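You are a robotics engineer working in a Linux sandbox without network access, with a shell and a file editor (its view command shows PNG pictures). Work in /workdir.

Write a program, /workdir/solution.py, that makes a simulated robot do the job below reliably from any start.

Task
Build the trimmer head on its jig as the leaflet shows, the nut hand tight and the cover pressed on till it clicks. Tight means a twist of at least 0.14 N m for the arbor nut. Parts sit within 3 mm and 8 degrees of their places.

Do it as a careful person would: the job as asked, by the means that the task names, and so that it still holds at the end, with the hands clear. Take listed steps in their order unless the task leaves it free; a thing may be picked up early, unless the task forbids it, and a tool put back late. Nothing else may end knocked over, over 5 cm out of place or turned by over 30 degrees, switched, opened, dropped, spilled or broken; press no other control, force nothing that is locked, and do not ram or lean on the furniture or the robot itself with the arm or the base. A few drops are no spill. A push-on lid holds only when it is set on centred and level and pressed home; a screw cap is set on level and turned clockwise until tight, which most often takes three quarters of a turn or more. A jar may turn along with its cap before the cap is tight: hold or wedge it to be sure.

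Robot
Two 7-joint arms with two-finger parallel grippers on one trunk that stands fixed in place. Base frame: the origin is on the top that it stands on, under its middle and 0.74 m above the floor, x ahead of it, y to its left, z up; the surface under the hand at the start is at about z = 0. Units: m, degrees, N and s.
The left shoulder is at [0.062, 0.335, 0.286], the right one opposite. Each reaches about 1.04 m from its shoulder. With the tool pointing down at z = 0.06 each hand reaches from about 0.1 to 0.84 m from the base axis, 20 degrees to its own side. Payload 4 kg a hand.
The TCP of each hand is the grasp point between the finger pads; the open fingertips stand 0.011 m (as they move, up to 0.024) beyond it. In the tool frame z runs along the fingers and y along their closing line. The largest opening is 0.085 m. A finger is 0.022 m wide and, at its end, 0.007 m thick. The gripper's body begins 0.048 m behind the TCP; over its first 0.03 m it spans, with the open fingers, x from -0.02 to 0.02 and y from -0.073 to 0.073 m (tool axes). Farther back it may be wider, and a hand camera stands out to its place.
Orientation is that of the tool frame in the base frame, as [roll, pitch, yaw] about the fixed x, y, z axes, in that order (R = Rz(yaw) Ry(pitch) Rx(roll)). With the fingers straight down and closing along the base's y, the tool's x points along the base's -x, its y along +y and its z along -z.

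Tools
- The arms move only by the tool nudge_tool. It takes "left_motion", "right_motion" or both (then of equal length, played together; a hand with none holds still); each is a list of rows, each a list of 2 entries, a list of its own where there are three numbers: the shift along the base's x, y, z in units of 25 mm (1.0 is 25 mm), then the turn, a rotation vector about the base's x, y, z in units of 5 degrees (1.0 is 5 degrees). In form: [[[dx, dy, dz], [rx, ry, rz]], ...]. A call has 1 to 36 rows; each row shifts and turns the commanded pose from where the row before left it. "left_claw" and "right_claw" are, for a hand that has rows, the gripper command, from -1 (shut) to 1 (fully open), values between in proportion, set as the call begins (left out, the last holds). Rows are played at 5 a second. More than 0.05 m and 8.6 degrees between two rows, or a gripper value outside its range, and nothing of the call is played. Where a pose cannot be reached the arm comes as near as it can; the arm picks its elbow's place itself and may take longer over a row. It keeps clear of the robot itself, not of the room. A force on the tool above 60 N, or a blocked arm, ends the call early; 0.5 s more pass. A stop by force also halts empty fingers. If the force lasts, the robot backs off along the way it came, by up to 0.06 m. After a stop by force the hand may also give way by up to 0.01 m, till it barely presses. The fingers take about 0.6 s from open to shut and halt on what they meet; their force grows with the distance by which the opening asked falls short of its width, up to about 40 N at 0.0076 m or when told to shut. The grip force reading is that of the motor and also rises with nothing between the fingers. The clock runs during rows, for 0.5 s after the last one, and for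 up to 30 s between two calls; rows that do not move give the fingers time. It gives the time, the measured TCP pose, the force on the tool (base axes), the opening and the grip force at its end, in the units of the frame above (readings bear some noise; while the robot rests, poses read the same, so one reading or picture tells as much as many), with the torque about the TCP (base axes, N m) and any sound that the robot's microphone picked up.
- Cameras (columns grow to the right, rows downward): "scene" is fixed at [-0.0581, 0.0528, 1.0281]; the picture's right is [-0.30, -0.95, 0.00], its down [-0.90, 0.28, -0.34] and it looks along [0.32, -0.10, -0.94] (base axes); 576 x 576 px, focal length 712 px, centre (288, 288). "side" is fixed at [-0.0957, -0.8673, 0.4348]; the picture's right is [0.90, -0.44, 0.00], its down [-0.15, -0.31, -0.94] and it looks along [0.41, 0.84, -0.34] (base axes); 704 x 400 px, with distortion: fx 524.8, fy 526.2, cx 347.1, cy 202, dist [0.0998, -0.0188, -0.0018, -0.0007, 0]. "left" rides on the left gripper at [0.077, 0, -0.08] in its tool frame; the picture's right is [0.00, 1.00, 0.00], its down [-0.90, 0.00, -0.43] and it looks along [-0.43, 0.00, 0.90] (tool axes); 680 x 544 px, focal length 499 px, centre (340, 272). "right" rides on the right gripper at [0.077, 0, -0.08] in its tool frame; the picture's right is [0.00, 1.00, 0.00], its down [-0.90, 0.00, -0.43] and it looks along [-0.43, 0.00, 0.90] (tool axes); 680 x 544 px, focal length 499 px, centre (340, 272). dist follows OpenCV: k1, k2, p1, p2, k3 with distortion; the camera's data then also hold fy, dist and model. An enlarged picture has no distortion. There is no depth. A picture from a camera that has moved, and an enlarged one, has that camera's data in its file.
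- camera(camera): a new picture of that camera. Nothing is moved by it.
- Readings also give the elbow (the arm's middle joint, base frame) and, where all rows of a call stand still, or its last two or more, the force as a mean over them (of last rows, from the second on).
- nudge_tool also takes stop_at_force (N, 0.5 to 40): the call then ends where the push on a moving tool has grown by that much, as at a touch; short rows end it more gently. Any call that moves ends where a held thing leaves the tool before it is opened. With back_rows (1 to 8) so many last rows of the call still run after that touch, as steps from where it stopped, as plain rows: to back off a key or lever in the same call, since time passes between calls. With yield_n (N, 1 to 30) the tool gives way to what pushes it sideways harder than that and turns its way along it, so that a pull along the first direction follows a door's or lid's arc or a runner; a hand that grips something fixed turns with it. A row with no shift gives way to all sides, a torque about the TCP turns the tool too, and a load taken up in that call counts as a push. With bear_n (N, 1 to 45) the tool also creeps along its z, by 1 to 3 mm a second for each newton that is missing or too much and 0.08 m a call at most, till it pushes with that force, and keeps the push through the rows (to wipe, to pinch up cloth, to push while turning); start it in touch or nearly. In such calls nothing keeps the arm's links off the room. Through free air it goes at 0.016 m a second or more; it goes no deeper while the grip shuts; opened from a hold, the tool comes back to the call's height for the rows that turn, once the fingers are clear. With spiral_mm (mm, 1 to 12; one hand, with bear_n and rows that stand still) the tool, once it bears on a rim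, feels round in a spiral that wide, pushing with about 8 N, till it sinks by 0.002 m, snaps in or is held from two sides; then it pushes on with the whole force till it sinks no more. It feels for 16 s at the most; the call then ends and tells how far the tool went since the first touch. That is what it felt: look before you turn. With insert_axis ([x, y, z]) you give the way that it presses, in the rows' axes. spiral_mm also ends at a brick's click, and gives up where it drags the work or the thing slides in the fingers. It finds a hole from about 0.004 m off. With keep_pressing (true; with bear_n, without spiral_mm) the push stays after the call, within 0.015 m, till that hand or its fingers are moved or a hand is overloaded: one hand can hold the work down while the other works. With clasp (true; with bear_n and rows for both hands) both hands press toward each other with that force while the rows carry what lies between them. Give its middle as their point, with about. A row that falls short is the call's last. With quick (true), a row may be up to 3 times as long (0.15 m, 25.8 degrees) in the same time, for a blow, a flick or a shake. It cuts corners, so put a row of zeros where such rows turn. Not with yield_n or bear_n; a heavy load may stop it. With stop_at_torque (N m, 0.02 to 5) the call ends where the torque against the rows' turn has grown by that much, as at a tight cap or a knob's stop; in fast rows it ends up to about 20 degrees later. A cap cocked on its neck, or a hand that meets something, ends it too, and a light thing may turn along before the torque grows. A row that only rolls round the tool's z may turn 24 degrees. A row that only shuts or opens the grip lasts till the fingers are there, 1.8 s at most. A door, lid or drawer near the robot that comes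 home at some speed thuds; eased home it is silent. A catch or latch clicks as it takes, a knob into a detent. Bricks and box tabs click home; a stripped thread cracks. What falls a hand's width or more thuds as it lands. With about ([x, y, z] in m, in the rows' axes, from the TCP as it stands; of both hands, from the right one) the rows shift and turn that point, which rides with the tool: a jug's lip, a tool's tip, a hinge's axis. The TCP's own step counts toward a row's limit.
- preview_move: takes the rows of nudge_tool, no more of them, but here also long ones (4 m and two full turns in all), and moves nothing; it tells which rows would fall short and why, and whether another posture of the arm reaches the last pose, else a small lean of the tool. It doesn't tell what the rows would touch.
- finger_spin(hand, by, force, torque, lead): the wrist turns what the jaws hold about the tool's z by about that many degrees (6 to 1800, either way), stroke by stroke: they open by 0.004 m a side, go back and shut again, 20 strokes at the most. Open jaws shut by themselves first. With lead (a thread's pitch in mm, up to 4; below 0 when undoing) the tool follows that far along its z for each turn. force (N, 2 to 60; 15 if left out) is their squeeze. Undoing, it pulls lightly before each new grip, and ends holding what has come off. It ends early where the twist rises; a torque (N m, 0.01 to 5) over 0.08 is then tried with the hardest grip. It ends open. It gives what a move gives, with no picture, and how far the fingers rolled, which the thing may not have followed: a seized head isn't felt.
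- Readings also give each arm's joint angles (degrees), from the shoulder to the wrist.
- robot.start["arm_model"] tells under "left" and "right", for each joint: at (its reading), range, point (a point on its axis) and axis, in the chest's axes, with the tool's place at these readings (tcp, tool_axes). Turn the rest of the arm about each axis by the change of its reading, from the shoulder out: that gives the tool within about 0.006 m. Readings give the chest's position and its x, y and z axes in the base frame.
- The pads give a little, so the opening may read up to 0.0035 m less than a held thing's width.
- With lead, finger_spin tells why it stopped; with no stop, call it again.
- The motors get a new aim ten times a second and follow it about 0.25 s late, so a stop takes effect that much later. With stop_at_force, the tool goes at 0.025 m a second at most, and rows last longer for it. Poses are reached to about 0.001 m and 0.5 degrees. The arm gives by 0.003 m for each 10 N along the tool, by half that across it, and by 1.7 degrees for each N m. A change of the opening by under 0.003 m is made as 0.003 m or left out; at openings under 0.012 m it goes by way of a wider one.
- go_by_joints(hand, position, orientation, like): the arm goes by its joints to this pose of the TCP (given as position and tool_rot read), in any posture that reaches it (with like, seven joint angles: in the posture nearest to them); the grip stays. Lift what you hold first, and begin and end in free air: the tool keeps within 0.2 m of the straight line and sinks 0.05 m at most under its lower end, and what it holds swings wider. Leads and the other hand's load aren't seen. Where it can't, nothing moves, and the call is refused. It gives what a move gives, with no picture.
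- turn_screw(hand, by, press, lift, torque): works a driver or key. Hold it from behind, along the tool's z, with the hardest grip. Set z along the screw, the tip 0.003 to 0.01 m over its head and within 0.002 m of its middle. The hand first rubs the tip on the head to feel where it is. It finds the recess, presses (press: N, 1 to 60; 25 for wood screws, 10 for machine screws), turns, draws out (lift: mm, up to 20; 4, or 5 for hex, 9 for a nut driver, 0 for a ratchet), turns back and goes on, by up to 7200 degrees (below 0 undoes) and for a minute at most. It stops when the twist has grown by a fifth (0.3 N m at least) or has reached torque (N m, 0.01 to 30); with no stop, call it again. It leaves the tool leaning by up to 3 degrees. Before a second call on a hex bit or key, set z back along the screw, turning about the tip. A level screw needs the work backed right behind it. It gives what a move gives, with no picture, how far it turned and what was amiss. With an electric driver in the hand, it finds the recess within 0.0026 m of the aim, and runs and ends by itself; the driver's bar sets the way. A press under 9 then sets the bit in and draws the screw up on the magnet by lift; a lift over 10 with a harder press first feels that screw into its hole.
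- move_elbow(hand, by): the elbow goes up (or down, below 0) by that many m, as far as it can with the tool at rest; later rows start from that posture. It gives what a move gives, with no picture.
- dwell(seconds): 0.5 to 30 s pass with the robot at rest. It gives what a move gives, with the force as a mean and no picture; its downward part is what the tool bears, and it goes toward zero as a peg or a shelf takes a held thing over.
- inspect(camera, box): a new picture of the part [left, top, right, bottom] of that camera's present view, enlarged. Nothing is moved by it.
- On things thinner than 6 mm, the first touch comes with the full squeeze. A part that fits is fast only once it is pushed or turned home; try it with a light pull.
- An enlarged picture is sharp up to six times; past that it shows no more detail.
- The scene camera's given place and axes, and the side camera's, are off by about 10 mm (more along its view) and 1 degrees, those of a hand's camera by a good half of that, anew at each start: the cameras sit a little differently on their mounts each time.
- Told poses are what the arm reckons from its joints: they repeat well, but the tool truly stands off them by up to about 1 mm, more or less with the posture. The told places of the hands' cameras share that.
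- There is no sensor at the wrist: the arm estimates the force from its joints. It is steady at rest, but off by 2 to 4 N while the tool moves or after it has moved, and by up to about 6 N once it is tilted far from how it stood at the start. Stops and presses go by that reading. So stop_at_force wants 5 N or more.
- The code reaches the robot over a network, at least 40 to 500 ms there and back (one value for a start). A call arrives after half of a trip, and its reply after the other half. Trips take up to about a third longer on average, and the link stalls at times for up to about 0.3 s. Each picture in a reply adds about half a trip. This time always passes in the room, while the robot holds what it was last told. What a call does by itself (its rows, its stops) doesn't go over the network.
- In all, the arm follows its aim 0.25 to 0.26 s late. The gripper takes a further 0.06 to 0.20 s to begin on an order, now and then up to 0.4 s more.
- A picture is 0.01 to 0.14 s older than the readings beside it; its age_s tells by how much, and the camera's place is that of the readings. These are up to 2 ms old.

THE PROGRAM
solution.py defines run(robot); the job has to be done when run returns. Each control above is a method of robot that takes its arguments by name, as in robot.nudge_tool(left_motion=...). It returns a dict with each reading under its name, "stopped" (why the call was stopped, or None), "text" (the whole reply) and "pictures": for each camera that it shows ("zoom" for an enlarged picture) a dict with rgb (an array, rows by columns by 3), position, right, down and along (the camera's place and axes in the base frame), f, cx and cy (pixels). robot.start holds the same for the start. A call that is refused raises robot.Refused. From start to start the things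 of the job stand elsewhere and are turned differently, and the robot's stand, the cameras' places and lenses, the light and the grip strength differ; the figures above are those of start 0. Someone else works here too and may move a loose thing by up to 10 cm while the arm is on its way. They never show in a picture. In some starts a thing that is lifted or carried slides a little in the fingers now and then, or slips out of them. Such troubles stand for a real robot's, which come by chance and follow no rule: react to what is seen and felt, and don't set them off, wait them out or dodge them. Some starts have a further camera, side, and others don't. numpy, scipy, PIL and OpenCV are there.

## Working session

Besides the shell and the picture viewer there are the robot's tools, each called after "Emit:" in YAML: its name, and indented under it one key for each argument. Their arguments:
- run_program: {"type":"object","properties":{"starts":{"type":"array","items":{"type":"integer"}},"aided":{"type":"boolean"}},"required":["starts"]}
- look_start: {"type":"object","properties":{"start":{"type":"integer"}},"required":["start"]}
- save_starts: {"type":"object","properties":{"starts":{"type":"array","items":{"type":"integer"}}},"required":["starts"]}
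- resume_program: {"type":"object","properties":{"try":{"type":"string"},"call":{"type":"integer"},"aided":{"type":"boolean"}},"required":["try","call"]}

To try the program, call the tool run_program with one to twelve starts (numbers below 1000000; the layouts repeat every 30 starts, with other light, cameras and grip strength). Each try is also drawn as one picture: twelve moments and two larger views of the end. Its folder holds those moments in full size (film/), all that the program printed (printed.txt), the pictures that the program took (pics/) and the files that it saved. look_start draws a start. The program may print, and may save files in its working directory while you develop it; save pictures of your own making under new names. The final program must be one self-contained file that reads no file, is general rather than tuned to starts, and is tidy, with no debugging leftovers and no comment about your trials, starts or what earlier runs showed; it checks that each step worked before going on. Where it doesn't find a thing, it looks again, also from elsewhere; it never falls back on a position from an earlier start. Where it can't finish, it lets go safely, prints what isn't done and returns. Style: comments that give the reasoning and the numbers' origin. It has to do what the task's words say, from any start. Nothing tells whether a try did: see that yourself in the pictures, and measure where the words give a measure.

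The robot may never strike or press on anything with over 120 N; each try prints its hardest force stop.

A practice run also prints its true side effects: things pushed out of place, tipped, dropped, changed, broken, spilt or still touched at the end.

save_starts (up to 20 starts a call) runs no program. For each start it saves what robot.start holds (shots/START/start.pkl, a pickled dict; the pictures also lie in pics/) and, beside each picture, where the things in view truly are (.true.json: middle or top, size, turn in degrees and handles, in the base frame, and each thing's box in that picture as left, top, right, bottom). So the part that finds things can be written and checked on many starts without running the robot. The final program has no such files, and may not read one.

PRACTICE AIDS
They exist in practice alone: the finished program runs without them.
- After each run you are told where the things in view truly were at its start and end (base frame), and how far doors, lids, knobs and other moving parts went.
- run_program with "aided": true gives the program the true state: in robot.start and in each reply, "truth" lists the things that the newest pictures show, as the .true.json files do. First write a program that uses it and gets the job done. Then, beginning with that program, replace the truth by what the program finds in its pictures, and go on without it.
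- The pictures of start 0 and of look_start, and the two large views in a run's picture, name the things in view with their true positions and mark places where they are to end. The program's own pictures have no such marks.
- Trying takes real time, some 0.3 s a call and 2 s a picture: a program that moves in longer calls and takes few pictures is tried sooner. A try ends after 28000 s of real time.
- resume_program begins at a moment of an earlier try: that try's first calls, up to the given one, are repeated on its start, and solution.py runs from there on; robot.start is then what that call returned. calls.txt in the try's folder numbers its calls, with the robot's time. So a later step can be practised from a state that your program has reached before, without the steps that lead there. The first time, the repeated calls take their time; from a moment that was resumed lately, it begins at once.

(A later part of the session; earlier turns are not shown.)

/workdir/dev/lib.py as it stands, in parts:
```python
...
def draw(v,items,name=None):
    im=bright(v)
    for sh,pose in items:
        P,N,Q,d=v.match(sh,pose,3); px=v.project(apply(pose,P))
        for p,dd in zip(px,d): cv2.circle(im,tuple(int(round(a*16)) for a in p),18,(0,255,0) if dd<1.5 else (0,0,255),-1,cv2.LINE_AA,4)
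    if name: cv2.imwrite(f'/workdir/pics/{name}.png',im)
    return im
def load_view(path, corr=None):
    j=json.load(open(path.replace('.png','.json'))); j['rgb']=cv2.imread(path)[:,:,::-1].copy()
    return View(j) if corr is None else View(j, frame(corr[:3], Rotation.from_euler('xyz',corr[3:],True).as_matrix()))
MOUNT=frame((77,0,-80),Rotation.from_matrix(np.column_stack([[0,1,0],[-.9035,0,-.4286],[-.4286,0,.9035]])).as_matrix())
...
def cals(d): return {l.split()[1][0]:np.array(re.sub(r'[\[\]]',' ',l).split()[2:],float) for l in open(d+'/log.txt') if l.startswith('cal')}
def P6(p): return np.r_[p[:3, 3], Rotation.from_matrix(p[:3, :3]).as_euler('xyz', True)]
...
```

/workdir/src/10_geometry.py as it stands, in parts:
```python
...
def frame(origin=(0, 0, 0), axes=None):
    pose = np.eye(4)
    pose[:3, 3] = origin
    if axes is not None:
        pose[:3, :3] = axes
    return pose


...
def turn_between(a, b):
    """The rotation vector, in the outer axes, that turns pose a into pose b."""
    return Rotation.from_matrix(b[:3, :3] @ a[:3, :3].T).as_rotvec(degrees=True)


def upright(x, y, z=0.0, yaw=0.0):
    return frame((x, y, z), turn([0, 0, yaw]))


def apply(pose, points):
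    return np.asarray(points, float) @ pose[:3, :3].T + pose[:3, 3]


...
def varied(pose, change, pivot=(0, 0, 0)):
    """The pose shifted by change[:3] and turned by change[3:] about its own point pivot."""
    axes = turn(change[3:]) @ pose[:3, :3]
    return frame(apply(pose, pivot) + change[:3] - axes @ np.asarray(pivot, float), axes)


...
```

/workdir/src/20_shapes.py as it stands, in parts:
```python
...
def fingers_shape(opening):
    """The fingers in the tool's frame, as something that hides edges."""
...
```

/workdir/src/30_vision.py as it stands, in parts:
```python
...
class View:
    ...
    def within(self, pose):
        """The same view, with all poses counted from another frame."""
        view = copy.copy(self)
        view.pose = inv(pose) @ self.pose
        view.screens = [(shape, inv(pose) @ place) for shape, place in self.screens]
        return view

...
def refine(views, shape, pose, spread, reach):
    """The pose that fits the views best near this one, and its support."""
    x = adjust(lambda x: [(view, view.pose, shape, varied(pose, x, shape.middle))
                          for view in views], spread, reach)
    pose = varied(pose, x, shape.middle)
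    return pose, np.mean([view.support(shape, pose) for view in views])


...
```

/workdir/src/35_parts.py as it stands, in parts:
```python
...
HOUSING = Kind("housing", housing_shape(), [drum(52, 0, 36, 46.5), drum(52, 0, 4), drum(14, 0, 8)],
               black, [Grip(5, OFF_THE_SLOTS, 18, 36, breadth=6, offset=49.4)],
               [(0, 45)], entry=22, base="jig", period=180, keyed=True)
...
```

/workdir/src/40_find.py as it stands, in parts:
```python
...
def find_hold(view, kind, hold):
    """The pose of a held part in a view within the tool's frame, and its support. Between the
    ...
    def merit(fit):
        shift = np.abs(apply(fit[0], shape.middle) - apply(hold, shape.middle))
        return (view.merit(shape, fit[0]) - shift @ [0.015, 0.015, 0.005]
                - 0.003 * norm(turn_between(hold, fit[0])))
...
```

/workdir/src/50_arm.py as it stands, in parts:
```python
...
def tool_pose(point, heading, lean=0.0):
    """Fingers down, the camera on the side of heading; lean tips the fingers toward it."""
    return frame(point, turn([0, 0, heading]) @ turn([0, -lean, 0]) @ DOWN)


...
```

```bash
cd /workdir && cat src/70_job.py
```

```text
# ---------------------------------------------------------------------------
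# The job.
# ---------------------------------------------------------------------------

TOUCH = 6.0         # N; the force reading is off by up to 4 N while the arm moves
THREAD = 7.3        # the nut drops over the stud to this far above its seat
PITCH = 1.25        # M10 fine thread
TIGHT = 0.25        # N m; the 0.14 asked for, and 0.1 for the error of the arm's estimate


class Job:
    def __init__(self, robot):
        self.robot = robot
        self.arms = [Arm(robot, "left"), Arm(robot, "right")]
        self.bench = Bench([arm.shoulder for arm in self.arms])
        self.scene_correction = np.eye(4)
        self.arm = None         # the one that is at work; the other is parked
        self.held = None        # the Grasp of what it holds

    # Moving about

    def park(self, arm, out_of_view=False):
        """Ahead of its own shoulder and above the leaflet; or drawn in, if the scene camera
        hangs over that place and is to be used."""
        pose = tool_pose(arm.shoulder * [1, 0.95, 0] + [440, 0, 440], 0)
        if out_of_view and apart(pose, View(self.robot.start["pictures"]["scene"]).pose) < 400:
            pose = tool_pose(arm.shoulder * [1, 1, 0] + [240, 0, 220], 0)
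        if norm(arm.pose[:3, 3] - pose[:3, 3]) < 10:
            return
        if self.bench.leaflet is None:
            arm.move(at_height(arm.pose, 340), at_height(pose, 340), pose)
        elif not self.travel(arm, pose):
            raise Setback(f"the {arm.name} arm has no clear way back")

    def switch_to(self, arm):
        for other in self.arms:
            if other is not arm:
                self.park(other)
        self.arm = arm

    def travel(self, arm, goal, then=(), low_first=False, **options):
        """Go to a pose by a clear way, provided that the arm can follow on through then."""
        balls = load_balls(self.held) if self.held else hand_balls(arm.opening, 0)
        for way in itertools.islice(clear_ways(self.bench, arm, goal, balls, low_first), 8):
            if arm.can_follow([*way, *then]):
                arm.move(*way, step=25 if self.held else 45, **options)
                return True
        return False

    # Looking

    def scene_view(self):
        for arm in sorted(self.arms, key=lambda arm: arm is not self.arm):
            self.park(arm, out_of_view=True)
        return View(self.robot.camera(camera="scene")["pictures"]["scene"], self.scene_correction,
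                    partial(self.robot.inspect, camera="scene"))

    def views_over(self, places, height):
        """Hand camera views of those places on the table that a hand can get over."""
        for x, y, *_ in places:
            poses = [(arm, tool_pose((x, y, height), arm.outward(upright(x, y)) + heading, lean))
                     for arm in self.arms for heading in (0, 70, -70) for lean in (10, 25)]
            poses.sort(key=lambda option: option[0].strain(option[1]) - 8 * (option[0] is self.arm))
            for arm, pose in poses:
                room = room_along(self.bench.obstacles(), [pose], hand_balls(OPEN, 0)).min()
                if room > 12 and np.isfinite(arm.strain(pose)):
                    self.switch_to(arm)
                    if self.travel(arm, pose, **arm.claw(OPEN)):
                        yield arm.look()
                        break

    def kinds_left(self):
        return list(dict.fromkeys(STEPS[len(self.bench.fitted):]))

    def get_bearings(self):
        """Find jig, leaflet and parts, and bring all cameras into line on the jig."""
        bench, scene = self.bench, self.scene_view()
        ahead = itertools.product((350, 600), (0, 250, -250))
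        for view in itertools.chain([scene], self.views_over(ahead, 360)):  # over the leaflet
            bench.jig = find_jig(view)
            if bench.jig is not None:
                break
        else:
            raise Setback("the jig is nowhere to be seen")
        bench.leaflet = find_leaflet(scene, bench.jig)
        first_seen = bench.jig
        for arm in self.arms:
            self.calibrate(arm)
        if view is scene:
            error = frame(bench.jig[:3, 3] - first_seen[:3, 3])
            self.scene_correction = inv(scene.told) @ error @ scene.told
            bench.leaflet = error @ bench.leaflet
        bench.scan(self.scene_view(), self.kinds_left())
        bench.table += [part.pose[:2, 3] for part in bench.loose]
        bench.table += list(apply(bench.leaflet, LEAFLET_CORNERS[:2])[:, :2])

    def calibrate(self, arm):
        """See the jig from all sides, and solve for its pose together with the camera's true
        place on the hand, which is told some 5 mm and 0.6 degrees off."""
        self.switch_to(arm)
        jig, sightings = self.bench.jig, []
        middle = jig[:3, 3] + [0, 0, 20]
        for heading, lean, distance in ((-120, 0, 120), (-40, 15, 110), (40, -15, 170),
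                                        (120, 0, 120), (80, 10, 140), (0, 0, 160)):
            pose = backed(tool_pose(middle, arm.outward(jig) + heading, lean), distance)
            if len(sightings) < 4 and self.travel(arm, pose):
                view = arm.look_at(middle, 100)
                guesses = [varied(jig, np.array([0, 0, z, 0, 0, yaw]))
                           for z in (-6, 0, 6) for yaw in range(-6, 7, 2)]
                seen, support = best_fit(view, JIG, guesses, 40, [4, 4, 6, 1, 1, 3])
                if support > 0.55:
                    sightings.append((view, seen))
        if len(sightings) < 3:
            raise Setback(f"the {arm.name} camera doesn't make out the jig")

        marks = [*rectangle(-65, 65, 65, 10), (0, 0, 67)]
        spread = np.array([6, 6, 6, 1, 1, 1, 30, 30, 10])

        def unpack(x):
            return varied(np.eye(4), x[:6]), jig @ upright(x[6], x[7], 0, x[8])

        def misses(x):
            correction, pose = unpack(x)
            return np.append([apply(view.told @ correction @ inv(view.pose) @ seen, marks)
                              - apply(pose, marks) for view, seen in sightings], 0.3 * x / spread)

        def arrange(x):
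            correction, pose = unpack(rough + x)
            return [(view, view.told @ correction, JIG, pose) for view, _ in sightings]

        rough = least_squares(misses, np.zeros(9)).x
        arm.correction, self.bench.jig = unpack(rough + adjust(arrange, spread, 1.0))

    def close_up(self, kind, pose, margin):
        view = self.arm.look_at(apply(pose, kind.shape.middle), 1.2 * kind.shape.radius + margin)
        view.screens += self.bench.screens()
        return view

    def search(self, kind):
        """The known loose parts of a kind; if there are none, look for them."""
        def known():
            return [part for part in self.bench.loose if part.kind is kind]

        def views():
            yield self.scene_view()
            around = [(x, y, 0) for y in (0, 280, -280) for x in (50, -170)]
            yield from self.views_over(apply(self.bench.jig, around), 220)

        for view in () if known() else views():
            self.bench.scan(view, self.kinds_left())
            if known():
                break
        if not known():
            raise Setback(f"the {kind.name} is nowhere to be seen")
        return known()

    # Taking

    def stand_off(self, parts):
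        """Bring a hand in line with the best grasp of one of the parts, STAND_OFF short of it."""
        options = [(grasp, part) for part in parts for grasp in grasps(self.bench, self.arms, part)]

        def effort(option):
            grasp = option[0]
            pose = backed(grasp.tool_for(grasp.part.pose), STAND_OFF)
            return grasp.cost + min(6, apart(pose, grasp.arm.pose) / 20
                                    + norm(turn_between(pose, grasp.arm.pose)) / 20)

        for _ in range(min(len(options), 25)):
            grasp, part = options.pop(int(np.argmin([effort(option) for option in options])))
            tool, arm = grasp.tool_for(grasp.part.pose), grasp.arm
            way_in = [backed(tool, by) for by in np.arange(0, STAND_OFF + 1, 6)]
            balls = hand_balls(grasp.opening, grasp.grip.width)
            if room_along(self.bench.obstacles(but=part), way_in, balls).min() > 1.4:
                self.switch_to(arm)
                if self.travel(arm, way_in[-1], then=[tool], **arm.claw(grasp.opening)):
                    return grasp, part
            for other, _ in options:    # what is much like it will hardly do better
                if other.arm is arm and norm(turn_between(other.tool_for(other.part.pose), tool)) < 35:
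                    other.cost += 15
        self.bench.forget(parts[0].kind)    # it may have been mistaken, so look again
        raise Setback(f"no hand can get at the {parts[0].kind.name}")

    def approach(self, kind):
        """Stand off a part of this kind until a look from there finds it where the grasp was
        planned for, as someone may have moved it or its neighbours."""
        for _ in range(8):
            grasp, part = self.stand_off(self.search(kind))
            found = self.bench.scan(self.arm.look(), self.kinds_left())
            if part in self.bench.loose:    # not seen again
                self.bench.loose.remove(part)
            for seen in found:
                if seen.kind is kind and self.still_good(grasp, part, seen):
                    return grasp, seen
        raise Setback(f"the {kind.name} is never where it was last seen")

    def still_good(self, grasp, part, seen):
        """Carry a grasp over to a new sighting of its part, if that has hardly moved."""
        kind = part.kind
        shift = middle_of(seen) - middle_of(part)
        if tilt_of(part.pose) < 1 and tilt_of(seen.pose) < 1:
            spin = [0, 0, wrap(yaw_of(seen.pose) - yaw_of(part.pose), kind.period or 1e-3)]
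        else:
            spin = turn_between(part.pose, seen.pose)
        pose = varied(grasp.part.pose, np.append(shift, spin), kind.shape.middle)
        way_in = [backed(grasp.tool_for(pose), by) for by in np.arange(0, STAND_OFF, 6)]
        room = room_along(self.bench.obstacles(but=seen), way_in,
                          hand_balls(grasp.opening, grasp.grip.width)).min()
        if norm(shift) > 12 or norm(spin) > 12 or room < min(5, 0.5 + norm(shift)):
            return False
        grasp.part.pose = pose
        return True

    def take(self, kind):
        grasp, part = self.approach(kind)
        arm, shape, pose = grasp.arm, kind.shape, grasp.part.pose
        # A last look with the fingertips 6 mm short of the part.
        short = finger_tip(grasp.grip.width) - apply(grasp.hold, shape.hull)[:, 2].min() + 6
        arm.move(backed(grasp.tool_for(pose), np.clip(short, 10, STAND_OFF)))
        view = self.close_up(kind, pose, 10)
        pose, support = best_fit(view, shape, [pose], 5, at_rest(view, kind, pose[:3, 3]))
        if support < kind.proof or apart(pose, grasp.part.pose) > 3.5:
            raise Setback(f"the {kind.name} is no longer under the hand")
        arm.settle(backed(grasp.tool_for(pose), np.clip(short, 10, STAND_OFF)), 1.0)
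        if arm.feel(grasp.tool_for(pose), TOUCH + 3, 5):
            raise Setback(f"the hand met something on its way down to the {kind.name}")
        arm.settle(grasp.tool_for(pose), 0.8)
        arm.set_jaws(0)
        if abs(arm.opening - grasp.grip.width) > 3.5:
            raise Setback(f"the fingers shut to {arm.opening:.0f} mm, which isn't the {kind.name}")
        self.bench.loose.remove(part)
        grasp.hold = inv(arm.pose) @ pose
        self.held = grasp
        arm.move(backed(arm.pose, 10), raised(backed(arm.pose, 30), 25), step=10)

    def look_at_load(self):
        """Measure how the part sits in the fingers; it may have slid or swung between the pads."""
        grasp, arm = self.held, self.arm
        kind = grasp.part.kind
        if abs(arm.opening - grasp.grip.width) > 3.5:
            raise Setback(f"the {kind.name} has left the fingers")
        view = self.close_up(kind, arm.pose @ grasp.hold, 14)
        grasp.hold, support = find_hold(view.within(view.told @ inv(arm.mount)), kind, grasp.hold)
        if support < kind.proof - 0.1:
            raise Setback(f"the {kind.name} can't be made out between the fingers")
        return view

    def let_go(self):
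        """Open, and back off in one long row, which also takes up any push that was on."""
        arm, grasp = self.arm, self.held
        self.held = None
        arm.set_jaws(grasp.grip.width + 10)
        arm.move(backed(arm.pose, 44))

    def set_aside(self):
        """Set the held part down on open table, upright if the grasp allows it."""
        grasp, arm = self.held, self.arm
        self.look_at_load()
        for pose in itertools.islice(parking_spots(self.bench, grasp), 0, 60, 4):
            tool = grasp.tool_for(pose)
            if self.travel(arm, raised(tool, 45), then=[tool, backed(tool, 45)]):
                break
        else:
            raise Setback(f"there is no free spot for the {grasp.part.kind.name}")
        self.look_at_load()
        arm.move(raised(grasp.tool_for(pose), 6), step=15)
        arm.feel(raised(grasp.tool_for(pose), -1), TOUCH, 2)
        self.let_go()
        self.bench.loose.append(Part(grasp.part.kind, pose))

    # Fitting

    def line_up(self, seat):
        """Measure the held part and what it goes onto from one spot, so that the arm's own
        errors cancel. Gives the seat as the arm reckons it there."""
        bench, kind = self.bench, self.held.part.kind
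        views = [self.look_at_load(), self.arm.look()]
        base = next((part for part in bench.fitted if part.kind.name == kind.base), None)
        shape, guess = (base.kind.shape, base.pose) if base else (JIG, bench.jig)
        for view in views:
            view.screens = [view.screens[0], (kind.shape, self.arm.pose @ self.held.hold),
                            *bench.screens(but=base or JIG)]
        seen, support = refine(views, shape, guess, [1, 1, 1, 0, 0, kind.keyed], 1.5)
        if support < 0.4:
            seen = guess
        yaw = wrap(yaw_of(seen) - yaw_of(bench.jig), 180) if kind.keyed else 0
        return upright(*seen[:2, 3], 0, yaw_of(bench.jig) + yaw) @ inv(bench.jig) @ seat

    def fit(self):
        grasp, arm = self.held, self.arm
        kind = grasp.part.kind
        self.look_at_load()
        seats = [seat @ upright(0, 0, 0, yaw) for seat in self.bench.free_seats(kind)
                 for yaw in range(0, 360, 180 if kind.keyed else 15)]
        seats.sort(key=lambda seat: arm.strain(grasp.tool_for(seat)) + apart(seat, arm.pose) / 50
                   + norm(turn_between(arm.pose, grasp.tool_for(seat))) / 20)
        for nominal in seats[:8]:
            goal = grasp.tool_for(nominal)
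            if self.travel(arm, raised(goal, kind.entry + 14), then=[goal], low_first=True):
                break
        else:
            raise Setback(f"there is no clear way to the jig with the {kind.name}")
        for _ in range(3):
            seat = self.line_up(nominal)
            arm.settle(raised(grasp.tool_for(seat), kind.entry + 3), 0.55)
            if self.screw_on(seat) if kind is NUT else self.push_home(seat):
                break
            arm.move(raised(arm.pose, 30))
            arm.move(raised(grasp.tool_for(seat), kind.entry + 14))
        else:
            raise Setback(f"the {kind.name} doesn't go home")
        self.let_go()
        self.check_seated(kind, seat)

    def gap_to(self, seat):
        return (self.arm.pose @ self.held.hold)[2, 3] - seat[2, 3]

    def lower(self, seat, free_to):
        """Lower the part till it is free_to above its seat, feeling round for the way in if it
        stands on an edge sooner. True if it got there."""
        arm, kind = self.arm, self.held.part.kind
        arm.feel(raised(self.held.tool_for(seat), -1), TOUCH, 2)
        if self.gap_to(seat) > free_to + 1.5:
            arm.stay(3, bear_n=10, spiral_mm=3, insert_axis=[0, 0, -1])
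        if abs(arm.opening - self.held.grip.width) > 3.5:
            raise Setback(f"the {kind.name} has left the fingers")
        return self.gap_to(seat) < free_to + 2

    def push_home(self, seat):
        """Push no harder than it takes: the cover till it clicks, the rest down to the seat."""
        arm, kind = self.arm, self.held.part.kind
        arm.heard = ""
        if not self.lower(seat, kind.snug):
            return False
        for force in (12, 25, 35, 45):
            arm.stay(7, bear_n=force)
            if kind is COVER:
                if "snap" in arm.heard or "click" in arm.heard:
                    return True
            elif force >= kind.press and self.gap_to(seat) < 1.5:
                return True
        return False

    def screw_on(self, seat):
        arm = self.arm
        if not self.lower(seat, THREAD):
            return False
        # The wrist spins about the tool's axis, so that has to be the stud's.
        centred = tool_pose(seat[:3, 3] + [0, 0, THREAD + 5 + finger_tip(self.held.grip.width)],
                            swing_and_heading(arm.pose)[1])
        if apart(arm.pose, centred) > 1.5 or norm(turn_between(arm.pose, centred)) > 2 or (
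                arm.pose[2, 3] > centred[2, 3] + 2):
            arm.set_jaws(self.held.grip.width + 8)
            arm.settle(centred, 0.7)
        for _ in range(4):
            arm.take(self.robot.finger_spin(hand=arm.name, by=1800, lead=PITCH, torque=TIGHT))
            if "torque" in (arm.reply["stopped"] or ""):
                return True
        raise Setback("the nut turns but doesn't get tight")

    def check_seated(self, kind, seat):
        bench = self.bench
        view = self.close_up(kind, seat, 10)
        guesses = [seat] if kind.keyed else stances(kind, seat[:2, 3], seat[2, 3])
        pose, support = best_fit(view, kind.shape, guesses, 3, [1, 1, 1, 2, 2, 5 * bool(kind.period)])
        off = norm(pose[:3, 3] - seat[:3, 3])
        if support < kind.proof or off > 2.5 or tilt_of(pose) > 5:
            raise Setback(f"the {kind.name} isn't seen in its seat")
        bench.fitted.append(Part(kind, upright(*pose[:2, 3], seat[2, 3], yaw_of(pose))))

    def add(self, kind):
        for _ in range(4):
            self.take(kind)
            if self.held.fits:
                self.fit()
                return
            self.set_aside()
        raise Setback(f"the {kind.name} can't be gripped the way it goes in")

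    def recover(self):
        arm = self.arm
        if self.held and abs(arm.opening - self.held.grip.width) < 3.5:
            self.set_aside()
        else:
            self.held = None
            arm.set_jaws(arm.opening + 8)
            arm.move(backed(arm.pose, 44))

    def build(self):
        self.get_bearings()
        for kind in STEPS:
            for _ in range(4):
                try:
                    self.add(kind)
                    break
                except Setback as setback:
                    print(f"Trying again: {setback}.")
                    self.recover()
            else:
                raise Setback(f"the {kind.name} couldn't be fitted")


def run(robot):
    job = Job(robot)
    try:
        job.build()
    except Setback as setback:
        left = ", ".join(kind.name for kind in STEPS[len(job.bench.fitted):])
        print(f"Stopped, as {setback}. Not fitted: {left}.")
    else:
        job.park(job.arm)
        print("The trimmer head is built.")
```

```bash
cd /workdir && cat dev/debug.py build.sh dev/lib.py dev/sm.py dev/mont.py dev/ed.py; ls runs | tail -12
```

```text
# ---- development only ----
import time as _time, traceback as _tb
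np.set_printoptions(precision=1, suppress=True, linewidth=200)
_N = [0]; _JOB = [None]
def _log(*a):
    with open('log.txt', 'a') as f: print(' '.join(' '.join(str(x) for x in a).split()), file=f)
def _P6(p): return np.r_[p[:3, 3], Rotation.from_matrix(p[:3, :3]).as_euler('ZYX', True)[::-1]] if tilt_of(p) < 80 or tilt_of(p) > 100 else np.r_[p[:3,3], p[:3,2], p[2,:2]]
def _name(sh): return next((k.name for k in STEPS if k.shape is sh), 'jig')
def _draw(v, items, name):
    im = (255 * (v.rgb[:, :, ::-1] / 255.) ** .7).astype(np.uint8).copy()
    for sh, pose in items:
        P, _, Q, d = v.match(sh, pose, 3); px = v.project(apply(pose, P))
        for p, dd in zip(px, d): cv2.circle(im, tuple(int(round(a * 16)) for a in p), 18, (0, 255, 0) if dd < 2 else (0, 0, 255), -1, cv2.LINE_AA, 4)
    _N[0] += 1; cv2.imwrite(f'd{_N[0]:03d}_{name}.jpg', im); return f'#{_N[0]}'
def _caller(n=3): return _tb.extract_stack()[-n].name
_best_fit = best_fit
def best_fit(view, shape, poses, *a, **k):
    p, s = _best_fit(view, shape, poses, *a, **k); c = _caller()
    if c not in ('identify', 'find_jig', 'calibrate'): _log('  fit', c, _name(shape), _P6(p), f'{s:.2f}', _draw(view, [(shape, p)], c + '_' + _name(shape)))
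    elif c == 'calibrate' and s < .65: _log('  fit', c, f'{s:.2f}', _draw(view, [(shape, p)], c))
    return p, s
_identify = identify; _ID = []
def identify(view, kind, point, level):
    p, s = _identify(view, kind, point, level); _ID.append(f'{kind.name[:3]}{"F" * bool(tilt_of(p) > 40)}({p[0,3]:.0f},{p[1,3]:.0f}){s:.2f}') if s > .4 else 0; return p, s
_scan = Bench.scan
def scan(self, view, kinds, *a, **k):
    _ID.clear(); t = _time.process_time(); f = _scan(self, view, kinds, *a, **k)
    _log('  scan', *_ID, '->', [p.kind.name[:3] for p in f], f'{_time.process_time() - t:.1f}s', _draw(view, [(p.kind.shape, p.pose) for p in f], 'scan')); return f
Bench.scan = scan
_take = Arm.take
def take(self, reply):
    _take(self, reply)
    st = [f.name for f in _tb.extract_stack() if f.name not in ('take', 'play', 'wrapped')][-2:]
    extra = {k[:22]: str(v)[:150] for k, v in reply.items() if not k.startswith(('left', 'right', 'chest', 'stopped in', 'arm_model')) and k not in ('text', 'pictures', 'truth', 'time_s') and v}
    if 'changed by as much' in extra.get('stopped', ''): extra['stopped'] = 'touch'
    if 'out of reach' in reply['text']: extra['reach'] = [l[:200] for l in reply['text'].split('\n') if 'out of reach' in l]
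    _log('.', self.name[0], reply['time_s'], '/'.join(st), self.pose[:3, 3], 'h%.0f t%.0f' % (swing_and_heading(self.pose)[1], 180 - tilt_of(self.pose)), 'F', self.force.round(), f'w{self.opening:.1f}', extra or '')
Arm.take = take
_cf = Arm.can_follow
def can_follow(self, poses):
    pm = self.robot.preview_move; out = []
    class R:
        Refused = self.robot.Refused
        def preview_move(s, **k): r = pm(**k); out.append(r['text']); return r
    rb, self.robot = self.robot, R()
    try: ok = _cf(self, poses)
    finally: self.robot = rb
    if not ok: _log('  no way', self.name[0], len(poses), poses[-1][:3, 3].round(), 'h%.0f t%.0f' % (swing_and_heading(poses[-1])[1], 180 - tilt_of(poses[-1])), (out or ['refused'])[0][:230])
    return ok
Arm.can_follow = can_follow
def _after(name, f):
    g = getattr(Job, name)
    def wrapped(self, *a, **k):
        try: r = g(self, *a, **k)
        except Setback as e: _log('SETBACK', name, e); raise
        f(self, r, *a); return r
    setattr(Job, name, wrapped)
_after('calibrate', lambda j, r, arm: _log('cal', arm.name, _P6(arm.correction), _P6(j.bench.jig)))
_after('stand_off', lambda j, r, parts: _log('grasp', r[0].part.kind.name, r[0].arm.name, f'cost {r[0].cost:.0f} open {r[0].opening:.0f}', 'fits' * bool(r[0].fits), 'stands' * bool(r[0].stands), r[0].hold[:3, 3]))
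_after('look_at_load', lambda j, v: _log('  load', _P6(frame(axes=DOWN) @ j.held.hold), '%.2f' % v.support(j.held.part.kind.shape, v.told @ inv(j.arm.mount) @ j.held.hold), _draw(v, [(j.held.part.kind.shape, v.told @ inv(j.arm.mount) @ j.held.hold)], 'load')))
_after('line_up', lambda j, r, seat: _log('  seat', _P6(inv(seat) @ r)))
_after('lower', lambda j, r, seat, f: _log('  lowered', r, f'gap {j.gap_to(seat):.1f}', (j.arm.pose @ j.held.hold)[:2, 3] - seat[:2, 3]))
_after('add', lambda j, r, kind: _log('FITTED', kind.name))
#!/bin/sh
cd /workdir; if [ "$1" = final ]; then cat src/*.py > solution.py; else cat src/*.py dev/debug.py $1 > solution.py; fi; python3 -m py_compile solution.py
import pickle,glob,sys,json,time,os
for f in sorted(glob.glob('/workdir/src/*.py')): exec(compile(open(f).read(),f,'exec'))
np.set_printoptions(precision=2,suppress=True,linewidth=200)
TRUTH={int(k):v for k,v in json.load(open('/workdir/truth30.json')).items()}
def bright(v): return (255*(v.rgb[:,:,::-1]/255.)**.65).astype(np.uint8).copy()
def draw(v,items,name=None):
    im=bright(v)
    for sh,pose in items:
        P,N,Q,d=v.match(sh,pose,3); px=v.project(apply(pose,P))
        for p,dd in zip(px,d): cv2.circle(im,tuple(int(round(a*16)) for a in p),18,(0,255,0) if dd<1.5 else (0,0,255),-1,cv2.LINE_AA,4)
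    if name: cv2.imwrite(f'/workdir/pics/{name}.png',im)
    return im
def load_view(path, corr=None):
    j=json.load(open(path.replace('.png','.json'))); j['rgb']=cv2.imread(path)[:,:,::-1].copy()
    return View(j) if corr is None else View(j, frame(corr[:3], Rotation.from_euler('xyz',corr[3:],True).as_matrix()))
MOUNT=frame((77,0,-80),Rotation.from_matrix(np.column_stack([[0,1,0],[-.9035,0,-.4286],[-.4286,0,.9035]])).as_matrix())
import re
def raw_for(d,n):
    f=glob.glob(f'{d}/d{n:03d}_*')[0]; a=cv2.resize(cv2.imread(f),(64,64),interpolation=cv2.INTER_AREA).astype(float); best=(1e9,0)
    for g in glob.glob(d+'/pics/*.png'):
        b=cv2.resize(255*(cv2.imread(g,cv2.IMREAD_REDUCED_COLOR_4)/255.)**.7,(64,64),interpolation=cv2.INTER_AREA); best=min(best,(np.abs(a-b).mean(),g))
    return best[1]
def cals(d): return {l.split()[1][0]:np.array(re.sub(r'[\[\]]',' ',l).split()[2:],float) for l in open(d+'/log.txt') if l.startswith('cal')}
def P6(p): return np.r_[p[:3, 3], Rotation.from_matrix(p[:3, :3]).as_euler('xyz', True)]
def fromP6(c): return frame(c[:3], Rotation.from_euler('xyz',c[3:],True).as_matrix())
import sys,glob,re
for a in sys.argv[1:]:
  for d in sorted(glob.glob(f'/workdir/runs/{a}*')):
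    try: L=open(d+'/log.txt').read().split('\n')
    except OSError: continue
    out=[]; cur=''
    for i,l in enumerate(L):
        w=l.split()
        if not w: continue
        if w[0]=='grasp': cur+=f' {w[1][:3]}:{w[2][0]}{w[4]}'
        elif w[0]=='lowered': cur+=f' g{w[3]}' + ('' if w[1]=='True' else '!')
        elif 'lower/stay' in l: cur+=' SP'
        elif w[0]=='no': cur+='~'
        elif w[0]=='fit' and w[1]=='check_seated': cur+=' c'+w[-2].lstrip('0')
        elif w[0]=='load' and float(w[-2])<.65: cur+=' L'+w[-2][1:]
        elif w[0]=='FITTED': cur+=' |'
        elif w[0]=='NOTE': cur+=f' <{i+1}:'+' '.join(w[1:])+'>'
        elif w[0]=='SETBACK' and not L[i-1].startswith('SETBACK'): cur+=f' [{i+1}:'+' '.join(w[2:])[:70]+']'
        m=re.search(r"'heard': '([^']*)'",l)
        if m: cur+=f' *{m.group(1)}*'
    print(d.split('/')[-1],cur)
import sys,cv2,numpy as np,os
# usage: mont.py out cols width gamma files...
out,cols,w,g=sys.argv[1],int(sys.argv[2]),int(sys.argv[3]),float(sys.argv[4])
I=[]
for f in sys.argv[5:]:
    im=cv2.imread(f); h=int(w*0.8); s=min(w/im.shape[1],h/im.shape[0])
    im=cv2.resize(im,None,fx=s,fy=s,interpolation=cv2.INTER_AREA); im=(255*(im/255.)**g).astype(np.uint8)
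    c=np.zeros((h,w,3),np.uint8); c[:im.shape[0],:im.shape[1]]=im[:h,:w]
    cv2.putText(c,'/'.join(f.split('/')[-2:])[:-4][-30:],(4,16),0,0.5,(0,255,255),1); I.append(c)
while len(I)%cols: I.append(np.zeros_like(I[0]))
cv2.imwrite('/workdir/pics/'+out+'.png',np.vstack([np.hstack(I[i:i+cols]) for i in range(0,len(I),cols)]))
def sub(p, *pairs):
    p='/workdir/'+p; s=open(p).read()
    for a,b in zip(pairs[::2],pairs[1::2]):
        assert s.count(a)==1, (s.count(a), a)
        s=s.replace(a,b)
    open(p,'w').write(s)
def between(p, a, b, new):
    p='/workdir/'+p; s=open(p).read(); assert s.count(a)==1,(s.count(a),a); i=s.index(a); j=s.index(b,i+1) if b else len(s)
    open(p,'w').write(s[:i]+new+s[j:])
024_start6
024_start7
024_start8
024_start9
025_start0
025_start10
025_start11
025_start12
025_start13
025_start6
025_start7
025_start8
```

```bash
cd /workdir && ls runs/025_start8 | head -80 | tr '\n' ' '; ls runs/025_start8/film; grep -v '^\.' runs/025_start8/log.txt | tail -30 | cut -c1-200
```

```text
calls.txt d001_scan.jpg d002_scan.jpg d003_take_housing.jpg d004_load.jpg d005_load.jpg d006_check_seated_housing.jpg d007_scan.jpg d008_scan.jpg d009_scan.jpg d010_take_nut.jpg d011_load.jpg d012_load.jpg d013_check_seated_nut.jpg d014_scan.jpg d015_take_eyelet.jpg d016_load.jpg d017_load.jpg d018_check_seated_eyelet.jpg d019_scan.jpg d020_take_eyelet.jpg d021_load.jpg d022_load.jpg d023_scan.jpg d024_take_eyelet.jpg d025_load.jpg d026_load.jpg d027_check_seated_eyelet.jpg d028_scan.jpg d029_take_spring.jpg d030_load.jpg d031_load.jpg d032_check_seated_spring.jpg d033_scan.jpg d034_take_spool.jpg d035_load.jpg d036_load.jpg d037_check_seated_spool.jpg d038_scan.jpg d039_take_knob.jpg d040_load.jpg d041_scan.jpg d042_scan.jpg d043_scan.jpg d044_scan.jpg d045_scan.jpg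 d046_scan.jpg d047_scan.jpg d048_scan.jpg d049_scan.jpg d050_scan.jpg d051_scan.jpg d052_scan.jpg film film.png log.txt pics printed.txt solution.py 00_0s.png
01_11s.png
02_31s.png
03_52s.png
04_66s.png
05_95s.png
06_120s.png
07_258s.png
08_340s.png
09_404s.png
10_461s.png
11_521s.png
FITTED spring
grasp spool left cost 0 open 40 fits stands [-0. -0. 48.5]
scan spo(224,-115)0.84 -> ['spo'] 0.2s #33
fit take spool [ 224.6 -115. -0.6 0. 0. 0. ] 0.89 #34
load [ 0.2 0.1 -47.2 0. 0. 74.8] 0.92 #35
load [ 0.1 0.1 -47.5 0. 0. 74.8] 0.88 #36
seat [-0.7 0.8 0. 0. 0. 0. ]
lowered True gap -0.1 [ 0.7 -0.5]
fit check_seated spool [254.3 50.2 53.2 0.1 0.4 0. ] 0.87 #37
FITTED spool
grasp knob left cost 0 open 60 fits stands [-0. -0. 26.9]
scan kno(232,-236)0.84 -> ['kno'] 0.1s #38
fit take knob [ 232.8 -236.6 -0.2 0. 0. 0. ] 0.84 #39
load [ -0.2 0. -26.1 -2.6 -0.6 75.2] 0.75 #40
SETBACK add the left arm didn't get there: stopped in row 13 (left hand): the held thing left the tool; the commanded pose is now the measured one
scan cov(409,-264)0.81 -> ['cov'] 0.3s #41
scan -> [] 0.3s #42
scan -> [] 0.1s #43
scan cov(406,-260)0.91 kno(296,-89)0.42 -> ['cov'] 0.3s #44
SETBACK add the knob is nowhere to be seen
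scan cov(406,-261)0.60 -> ['cov'] 0.3s #45
scan -> [] 0.2s #46
scan -> [] 0.1s #47
scan cov(407,-261)0.92 kno(301,-93)0.40 -> ['cov'] 0.4s #48
SETBACK add the knob is nowhere to be seen
scan cov(409,-264)0.81 -> ['cov'] 0.3s #49
scan -> [] 0.2s #50
scan -> [] 0.1s #51
scan cov(406,-261)0.90 kno(301,-95)0.44 -> ['cov'] 0.3s #52
SETBACK add the knob is nowhere to be seen
```

```bash
cd /workdir && grep -v '^\.' runs/025_start11/log.txt | tail -18 | cut -c1-200; ls runs/025_start11 | tail -22 | tr '\n' ' '; python3 dev/mont.py a 2 680 1 runs/025_start8/d041_scan.jpg runs/025_start8/d044_scan.jpg
```

```text
scan -> [] 0.1s #45
scan cov(484,-169)0.80 -> ['cov'] 0.2s #46
scan -> [] 0.2s #47
SETBACK add the knob is nowhere to be seen
scan cov(483,-167)0.63 -> ['cov'] 0.3s #48
scan -> [] 0.1s #49
scan -> [] 0.3s #50
scan -> [] 0.1s #51
scan cov(485,-170)0.81 -> ['cov'] 0.2s #52
scan -> [] 0.3s #53
SETBACK add the knob is nowhere to be seen
scan cov(483,-167)0.63 -> ['cov'] 0.3s #54
scan -> [] 0.1s #55
scan kno(84,-67)0.40 -> [] 0.3s #56
scan -> [] 0.1s #57
scan cov(484,-170)0.78 -> ['cov'] 0.1s #58
scan -> [] 0.2s #59
SETBACK add the knob is nowhere to be seen
d044_scan.jpg d045_scan.jpg d046_scan.jpg d047_scan.jpg d048_scan.jpg d049_scan.jpg d050_scan.jpg d051_scan.jpg d052_scan.jpg d053_scan.jpg d054_scan.jpg d055_scan.jpg d056_scan.jpg d057_scan.jpg d058_scan.jpg d059_scan.jpg film film.png log.txt pics printed.txt solution.py 
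```

View /workdir/pics/a.png

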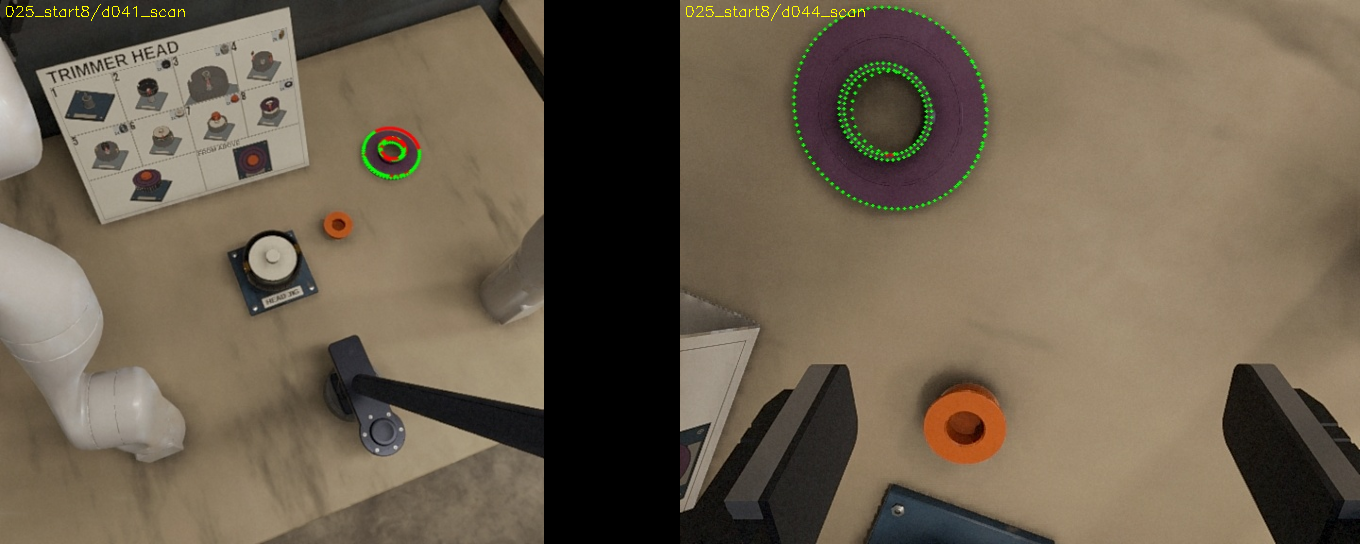

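```bash
cd /workdir && ls runs/025_start10 | tr '\n' ' '; cat runs/025_start10/log.txt | tail -22 | cut -c1-220; python3 dev/mont.py a 3 560 1 runs/025_start11/d054_scan.jpg runs/025_start11/d056_scan.jpg runs/025_start10/d00[1-4]*.jpg
```

```text
calls.txt d001_scan.jpg d002_scan.jpg d003_take_housing.jpg film film.png log.txt pics printed.txt solution.py . l 30.4 travel/move [497.2 318.7 440.7] h0 t0 F [ 0. -0. -1.] w85.2
. r 33.4 travel/move [551. -4.8 139.2] h-86 t0 F [1. 0. 1.] w85.2
. r 36.7 travel/move [521.8 -2.2 126.8] h-6 t15 F [ 2. -0. 0.] w85.2
. r 40.2 travel/move [563.4 35.6 183. ] h74 t15 F [ 0. 0. -0.] w85.2
. r 43.5 travel/move [551.6 -4.6 140.5] h154 t0 F [0. 0. 0.] w85.2
cal right [ 0. -4.1 1.5 -0.6 -0.1 0.2] [549.6 -4.5 0. 0. 0. -90. ]
. r 48.4 travel/move [ 499.5 -319. 440.3] h-0 t0 F [1. 1. 0.] w85.2
. l 50.6 travel/move [296.7 334.4 219.8] h0 t0 F [0. 0. 0.] w85.2
scan hou(888,44)0.92 nut(661,-122)0.92 eye(471,222)0.69 eye(517,131)0.81 spr(772,183)0.80 spo(650,94)0.90 kno(420,2)0.83 cov(317,231)0.81 -> ['hou', 'spo', 'kno', 'cov', 'nut', 'eye', 'spr', 'eye'] 1.5s #1
. l 58.4 travel/move [806.2 87.5 105.9] h-61 t45 F [-0. 0. 0.] w20.8
grasp housing left cost 119 open 21 stands [-19.1 -49.4 39.4]
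scan hou(889,41)0.83 -> ['hou'] 0.8s #2
. l 60.2 add/move [820.4 61.6 77.9] h-60 t45 F [0. 1. 1.] w20.8
fit take housing [888.1 41.1 -1.9 0. 0. 164.8] 0.85 #3
. l 61.8 settle/move [818.9 61.3 75.9] h-60 t45 F [-1. 1. 1.] w20.8
. l 64.6 add/feel [839.7 29.3 40.7] h-60 t45 F [-1. 0. 0.] w20.8
. l 65.5 settle/move [838. 28.9 39.3] h-60 t45 F [1. 1. 0.] w20.8
. l 67.2 set_jaws/stay [837.8 28.9 39.6] h-60 t45 F [0. 2. 2.] w7.2
. l 69.0 add/move [826.8 47.2 85.4] h-60 t45 F [-0. 2. -1.] w7.2
SETBACK look_at_load the housing can't be made out between the fingers
SETBACK add the housing can't be made out between the fingers
SETBACK look_at_load the housing can't be made out between the fingers
```

View /workdir/pics/a.png

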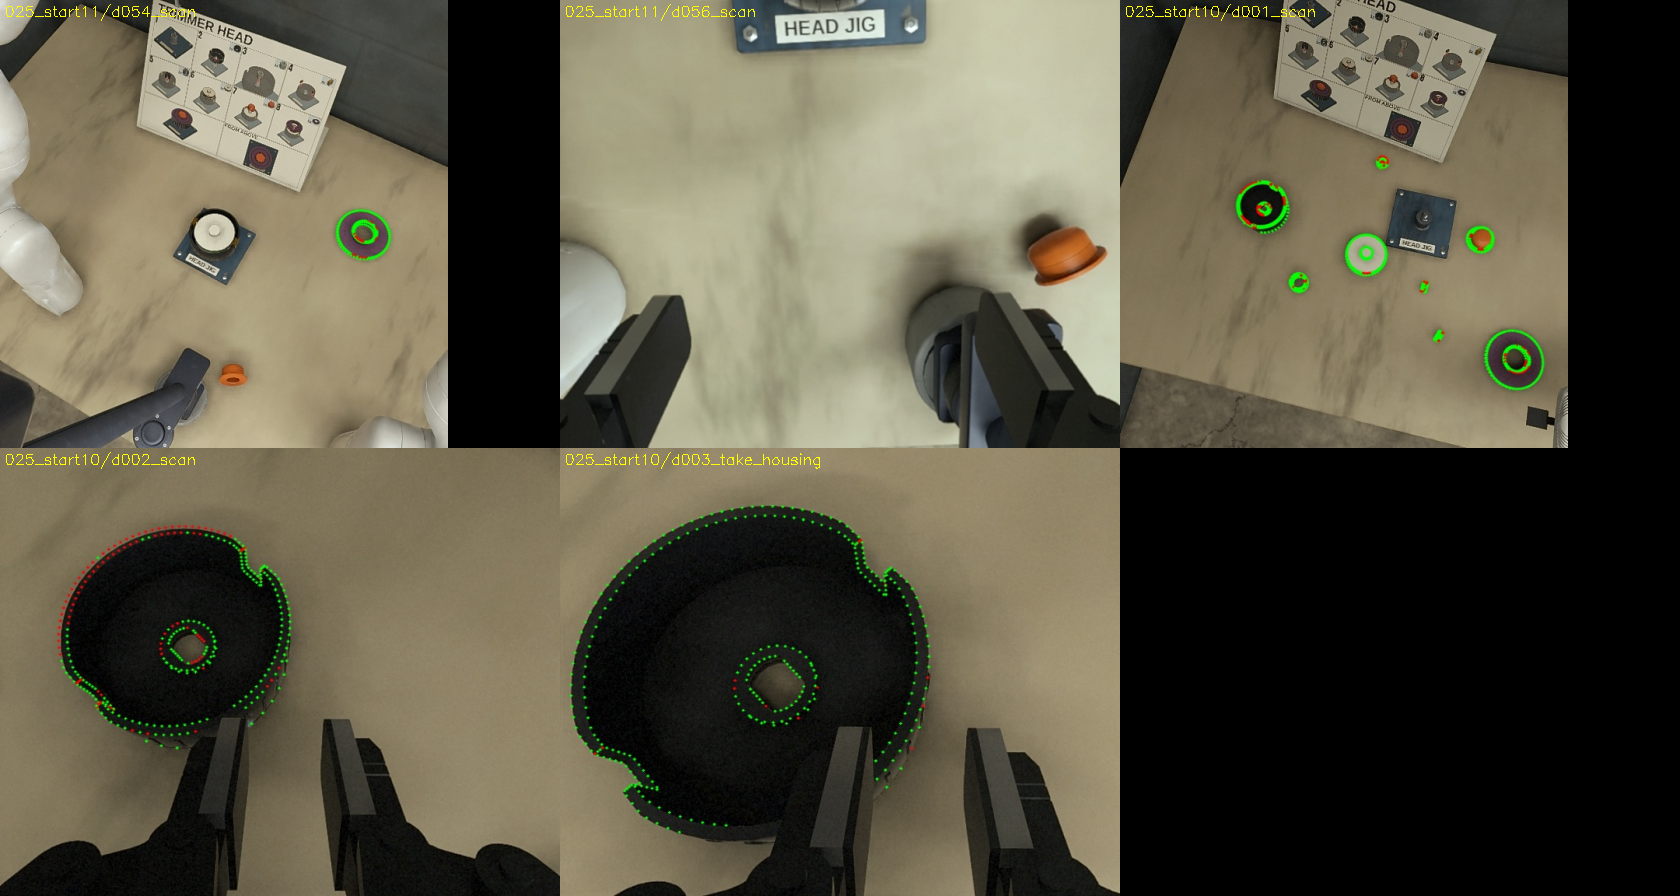

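```bash
cd /workdir && ls runs/025_start10/pics | grep png | tail -4; cat > /tmp/t.py <<'E'
exec(open('dev/lib.py').read())
d='runs/025_start10'; c=cals(d)['l']
f=sorted(glob.glob(d+'/pics/*.png'))[-1]
v=load_view(f,c[:6]); tool=v.told@inv(MOUNT); v.screens=[(fingers_shape(7.2),tool)]
hold=inv(tool_pose((837.8,28.9,39.6),-60.2,45))@upright(888.1,41.1,-1.9,164.8)
w=v.within(tool); a=draw(w,[(HOUSING.shape,hold)])
h,s=find_hold(w,HOUSING,hold); b=draw(w,[(HOUSING.shape,h)]); print(s,P6(inv(hold)@h))
best=None
for yaw in range(-20,21,2):
  for sw in range(-20,21,4):
    g=hold@frame((0,0,0)); piv=apply(inv(hold),[0,0,15]); 
    g=varied(hold,np.r_[0,0,0,hold[:3,2]*yaw],piv); g=varied(g,np.r_[0,0,0,0,sw,0],piv)
    m=w.merit(HOUSING.shape,g)
    if best is None or m>best[0]: best=(m,yaw,sw,g)
print(best[:3]); g,s=refine([w],HOUSING.shape,best[3],[2,2,2,3,3,3],3); print(s,P6(inv(hold)@g),turn_between(hold,g))
cv2.imwrite('pics/a.png',np.hstack([a,draw(w,[(HOUSING.shape,g)])]))
E
python3 /tmp/t.py
```

```text
056_left.png
058_zoom.png
065_zoom.png
066_zoom.png
0.4012738853503185 [-1.   -4.05 -1.79 -0.07 -0.26 -0.03]
(np.float32(0.3354017), 4, 0)
0.4578313253012048 [ 2.79 -3.4   2.35 -0.8   2.02  3.99] [ 4.26  0.79 -1.4 ]
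```

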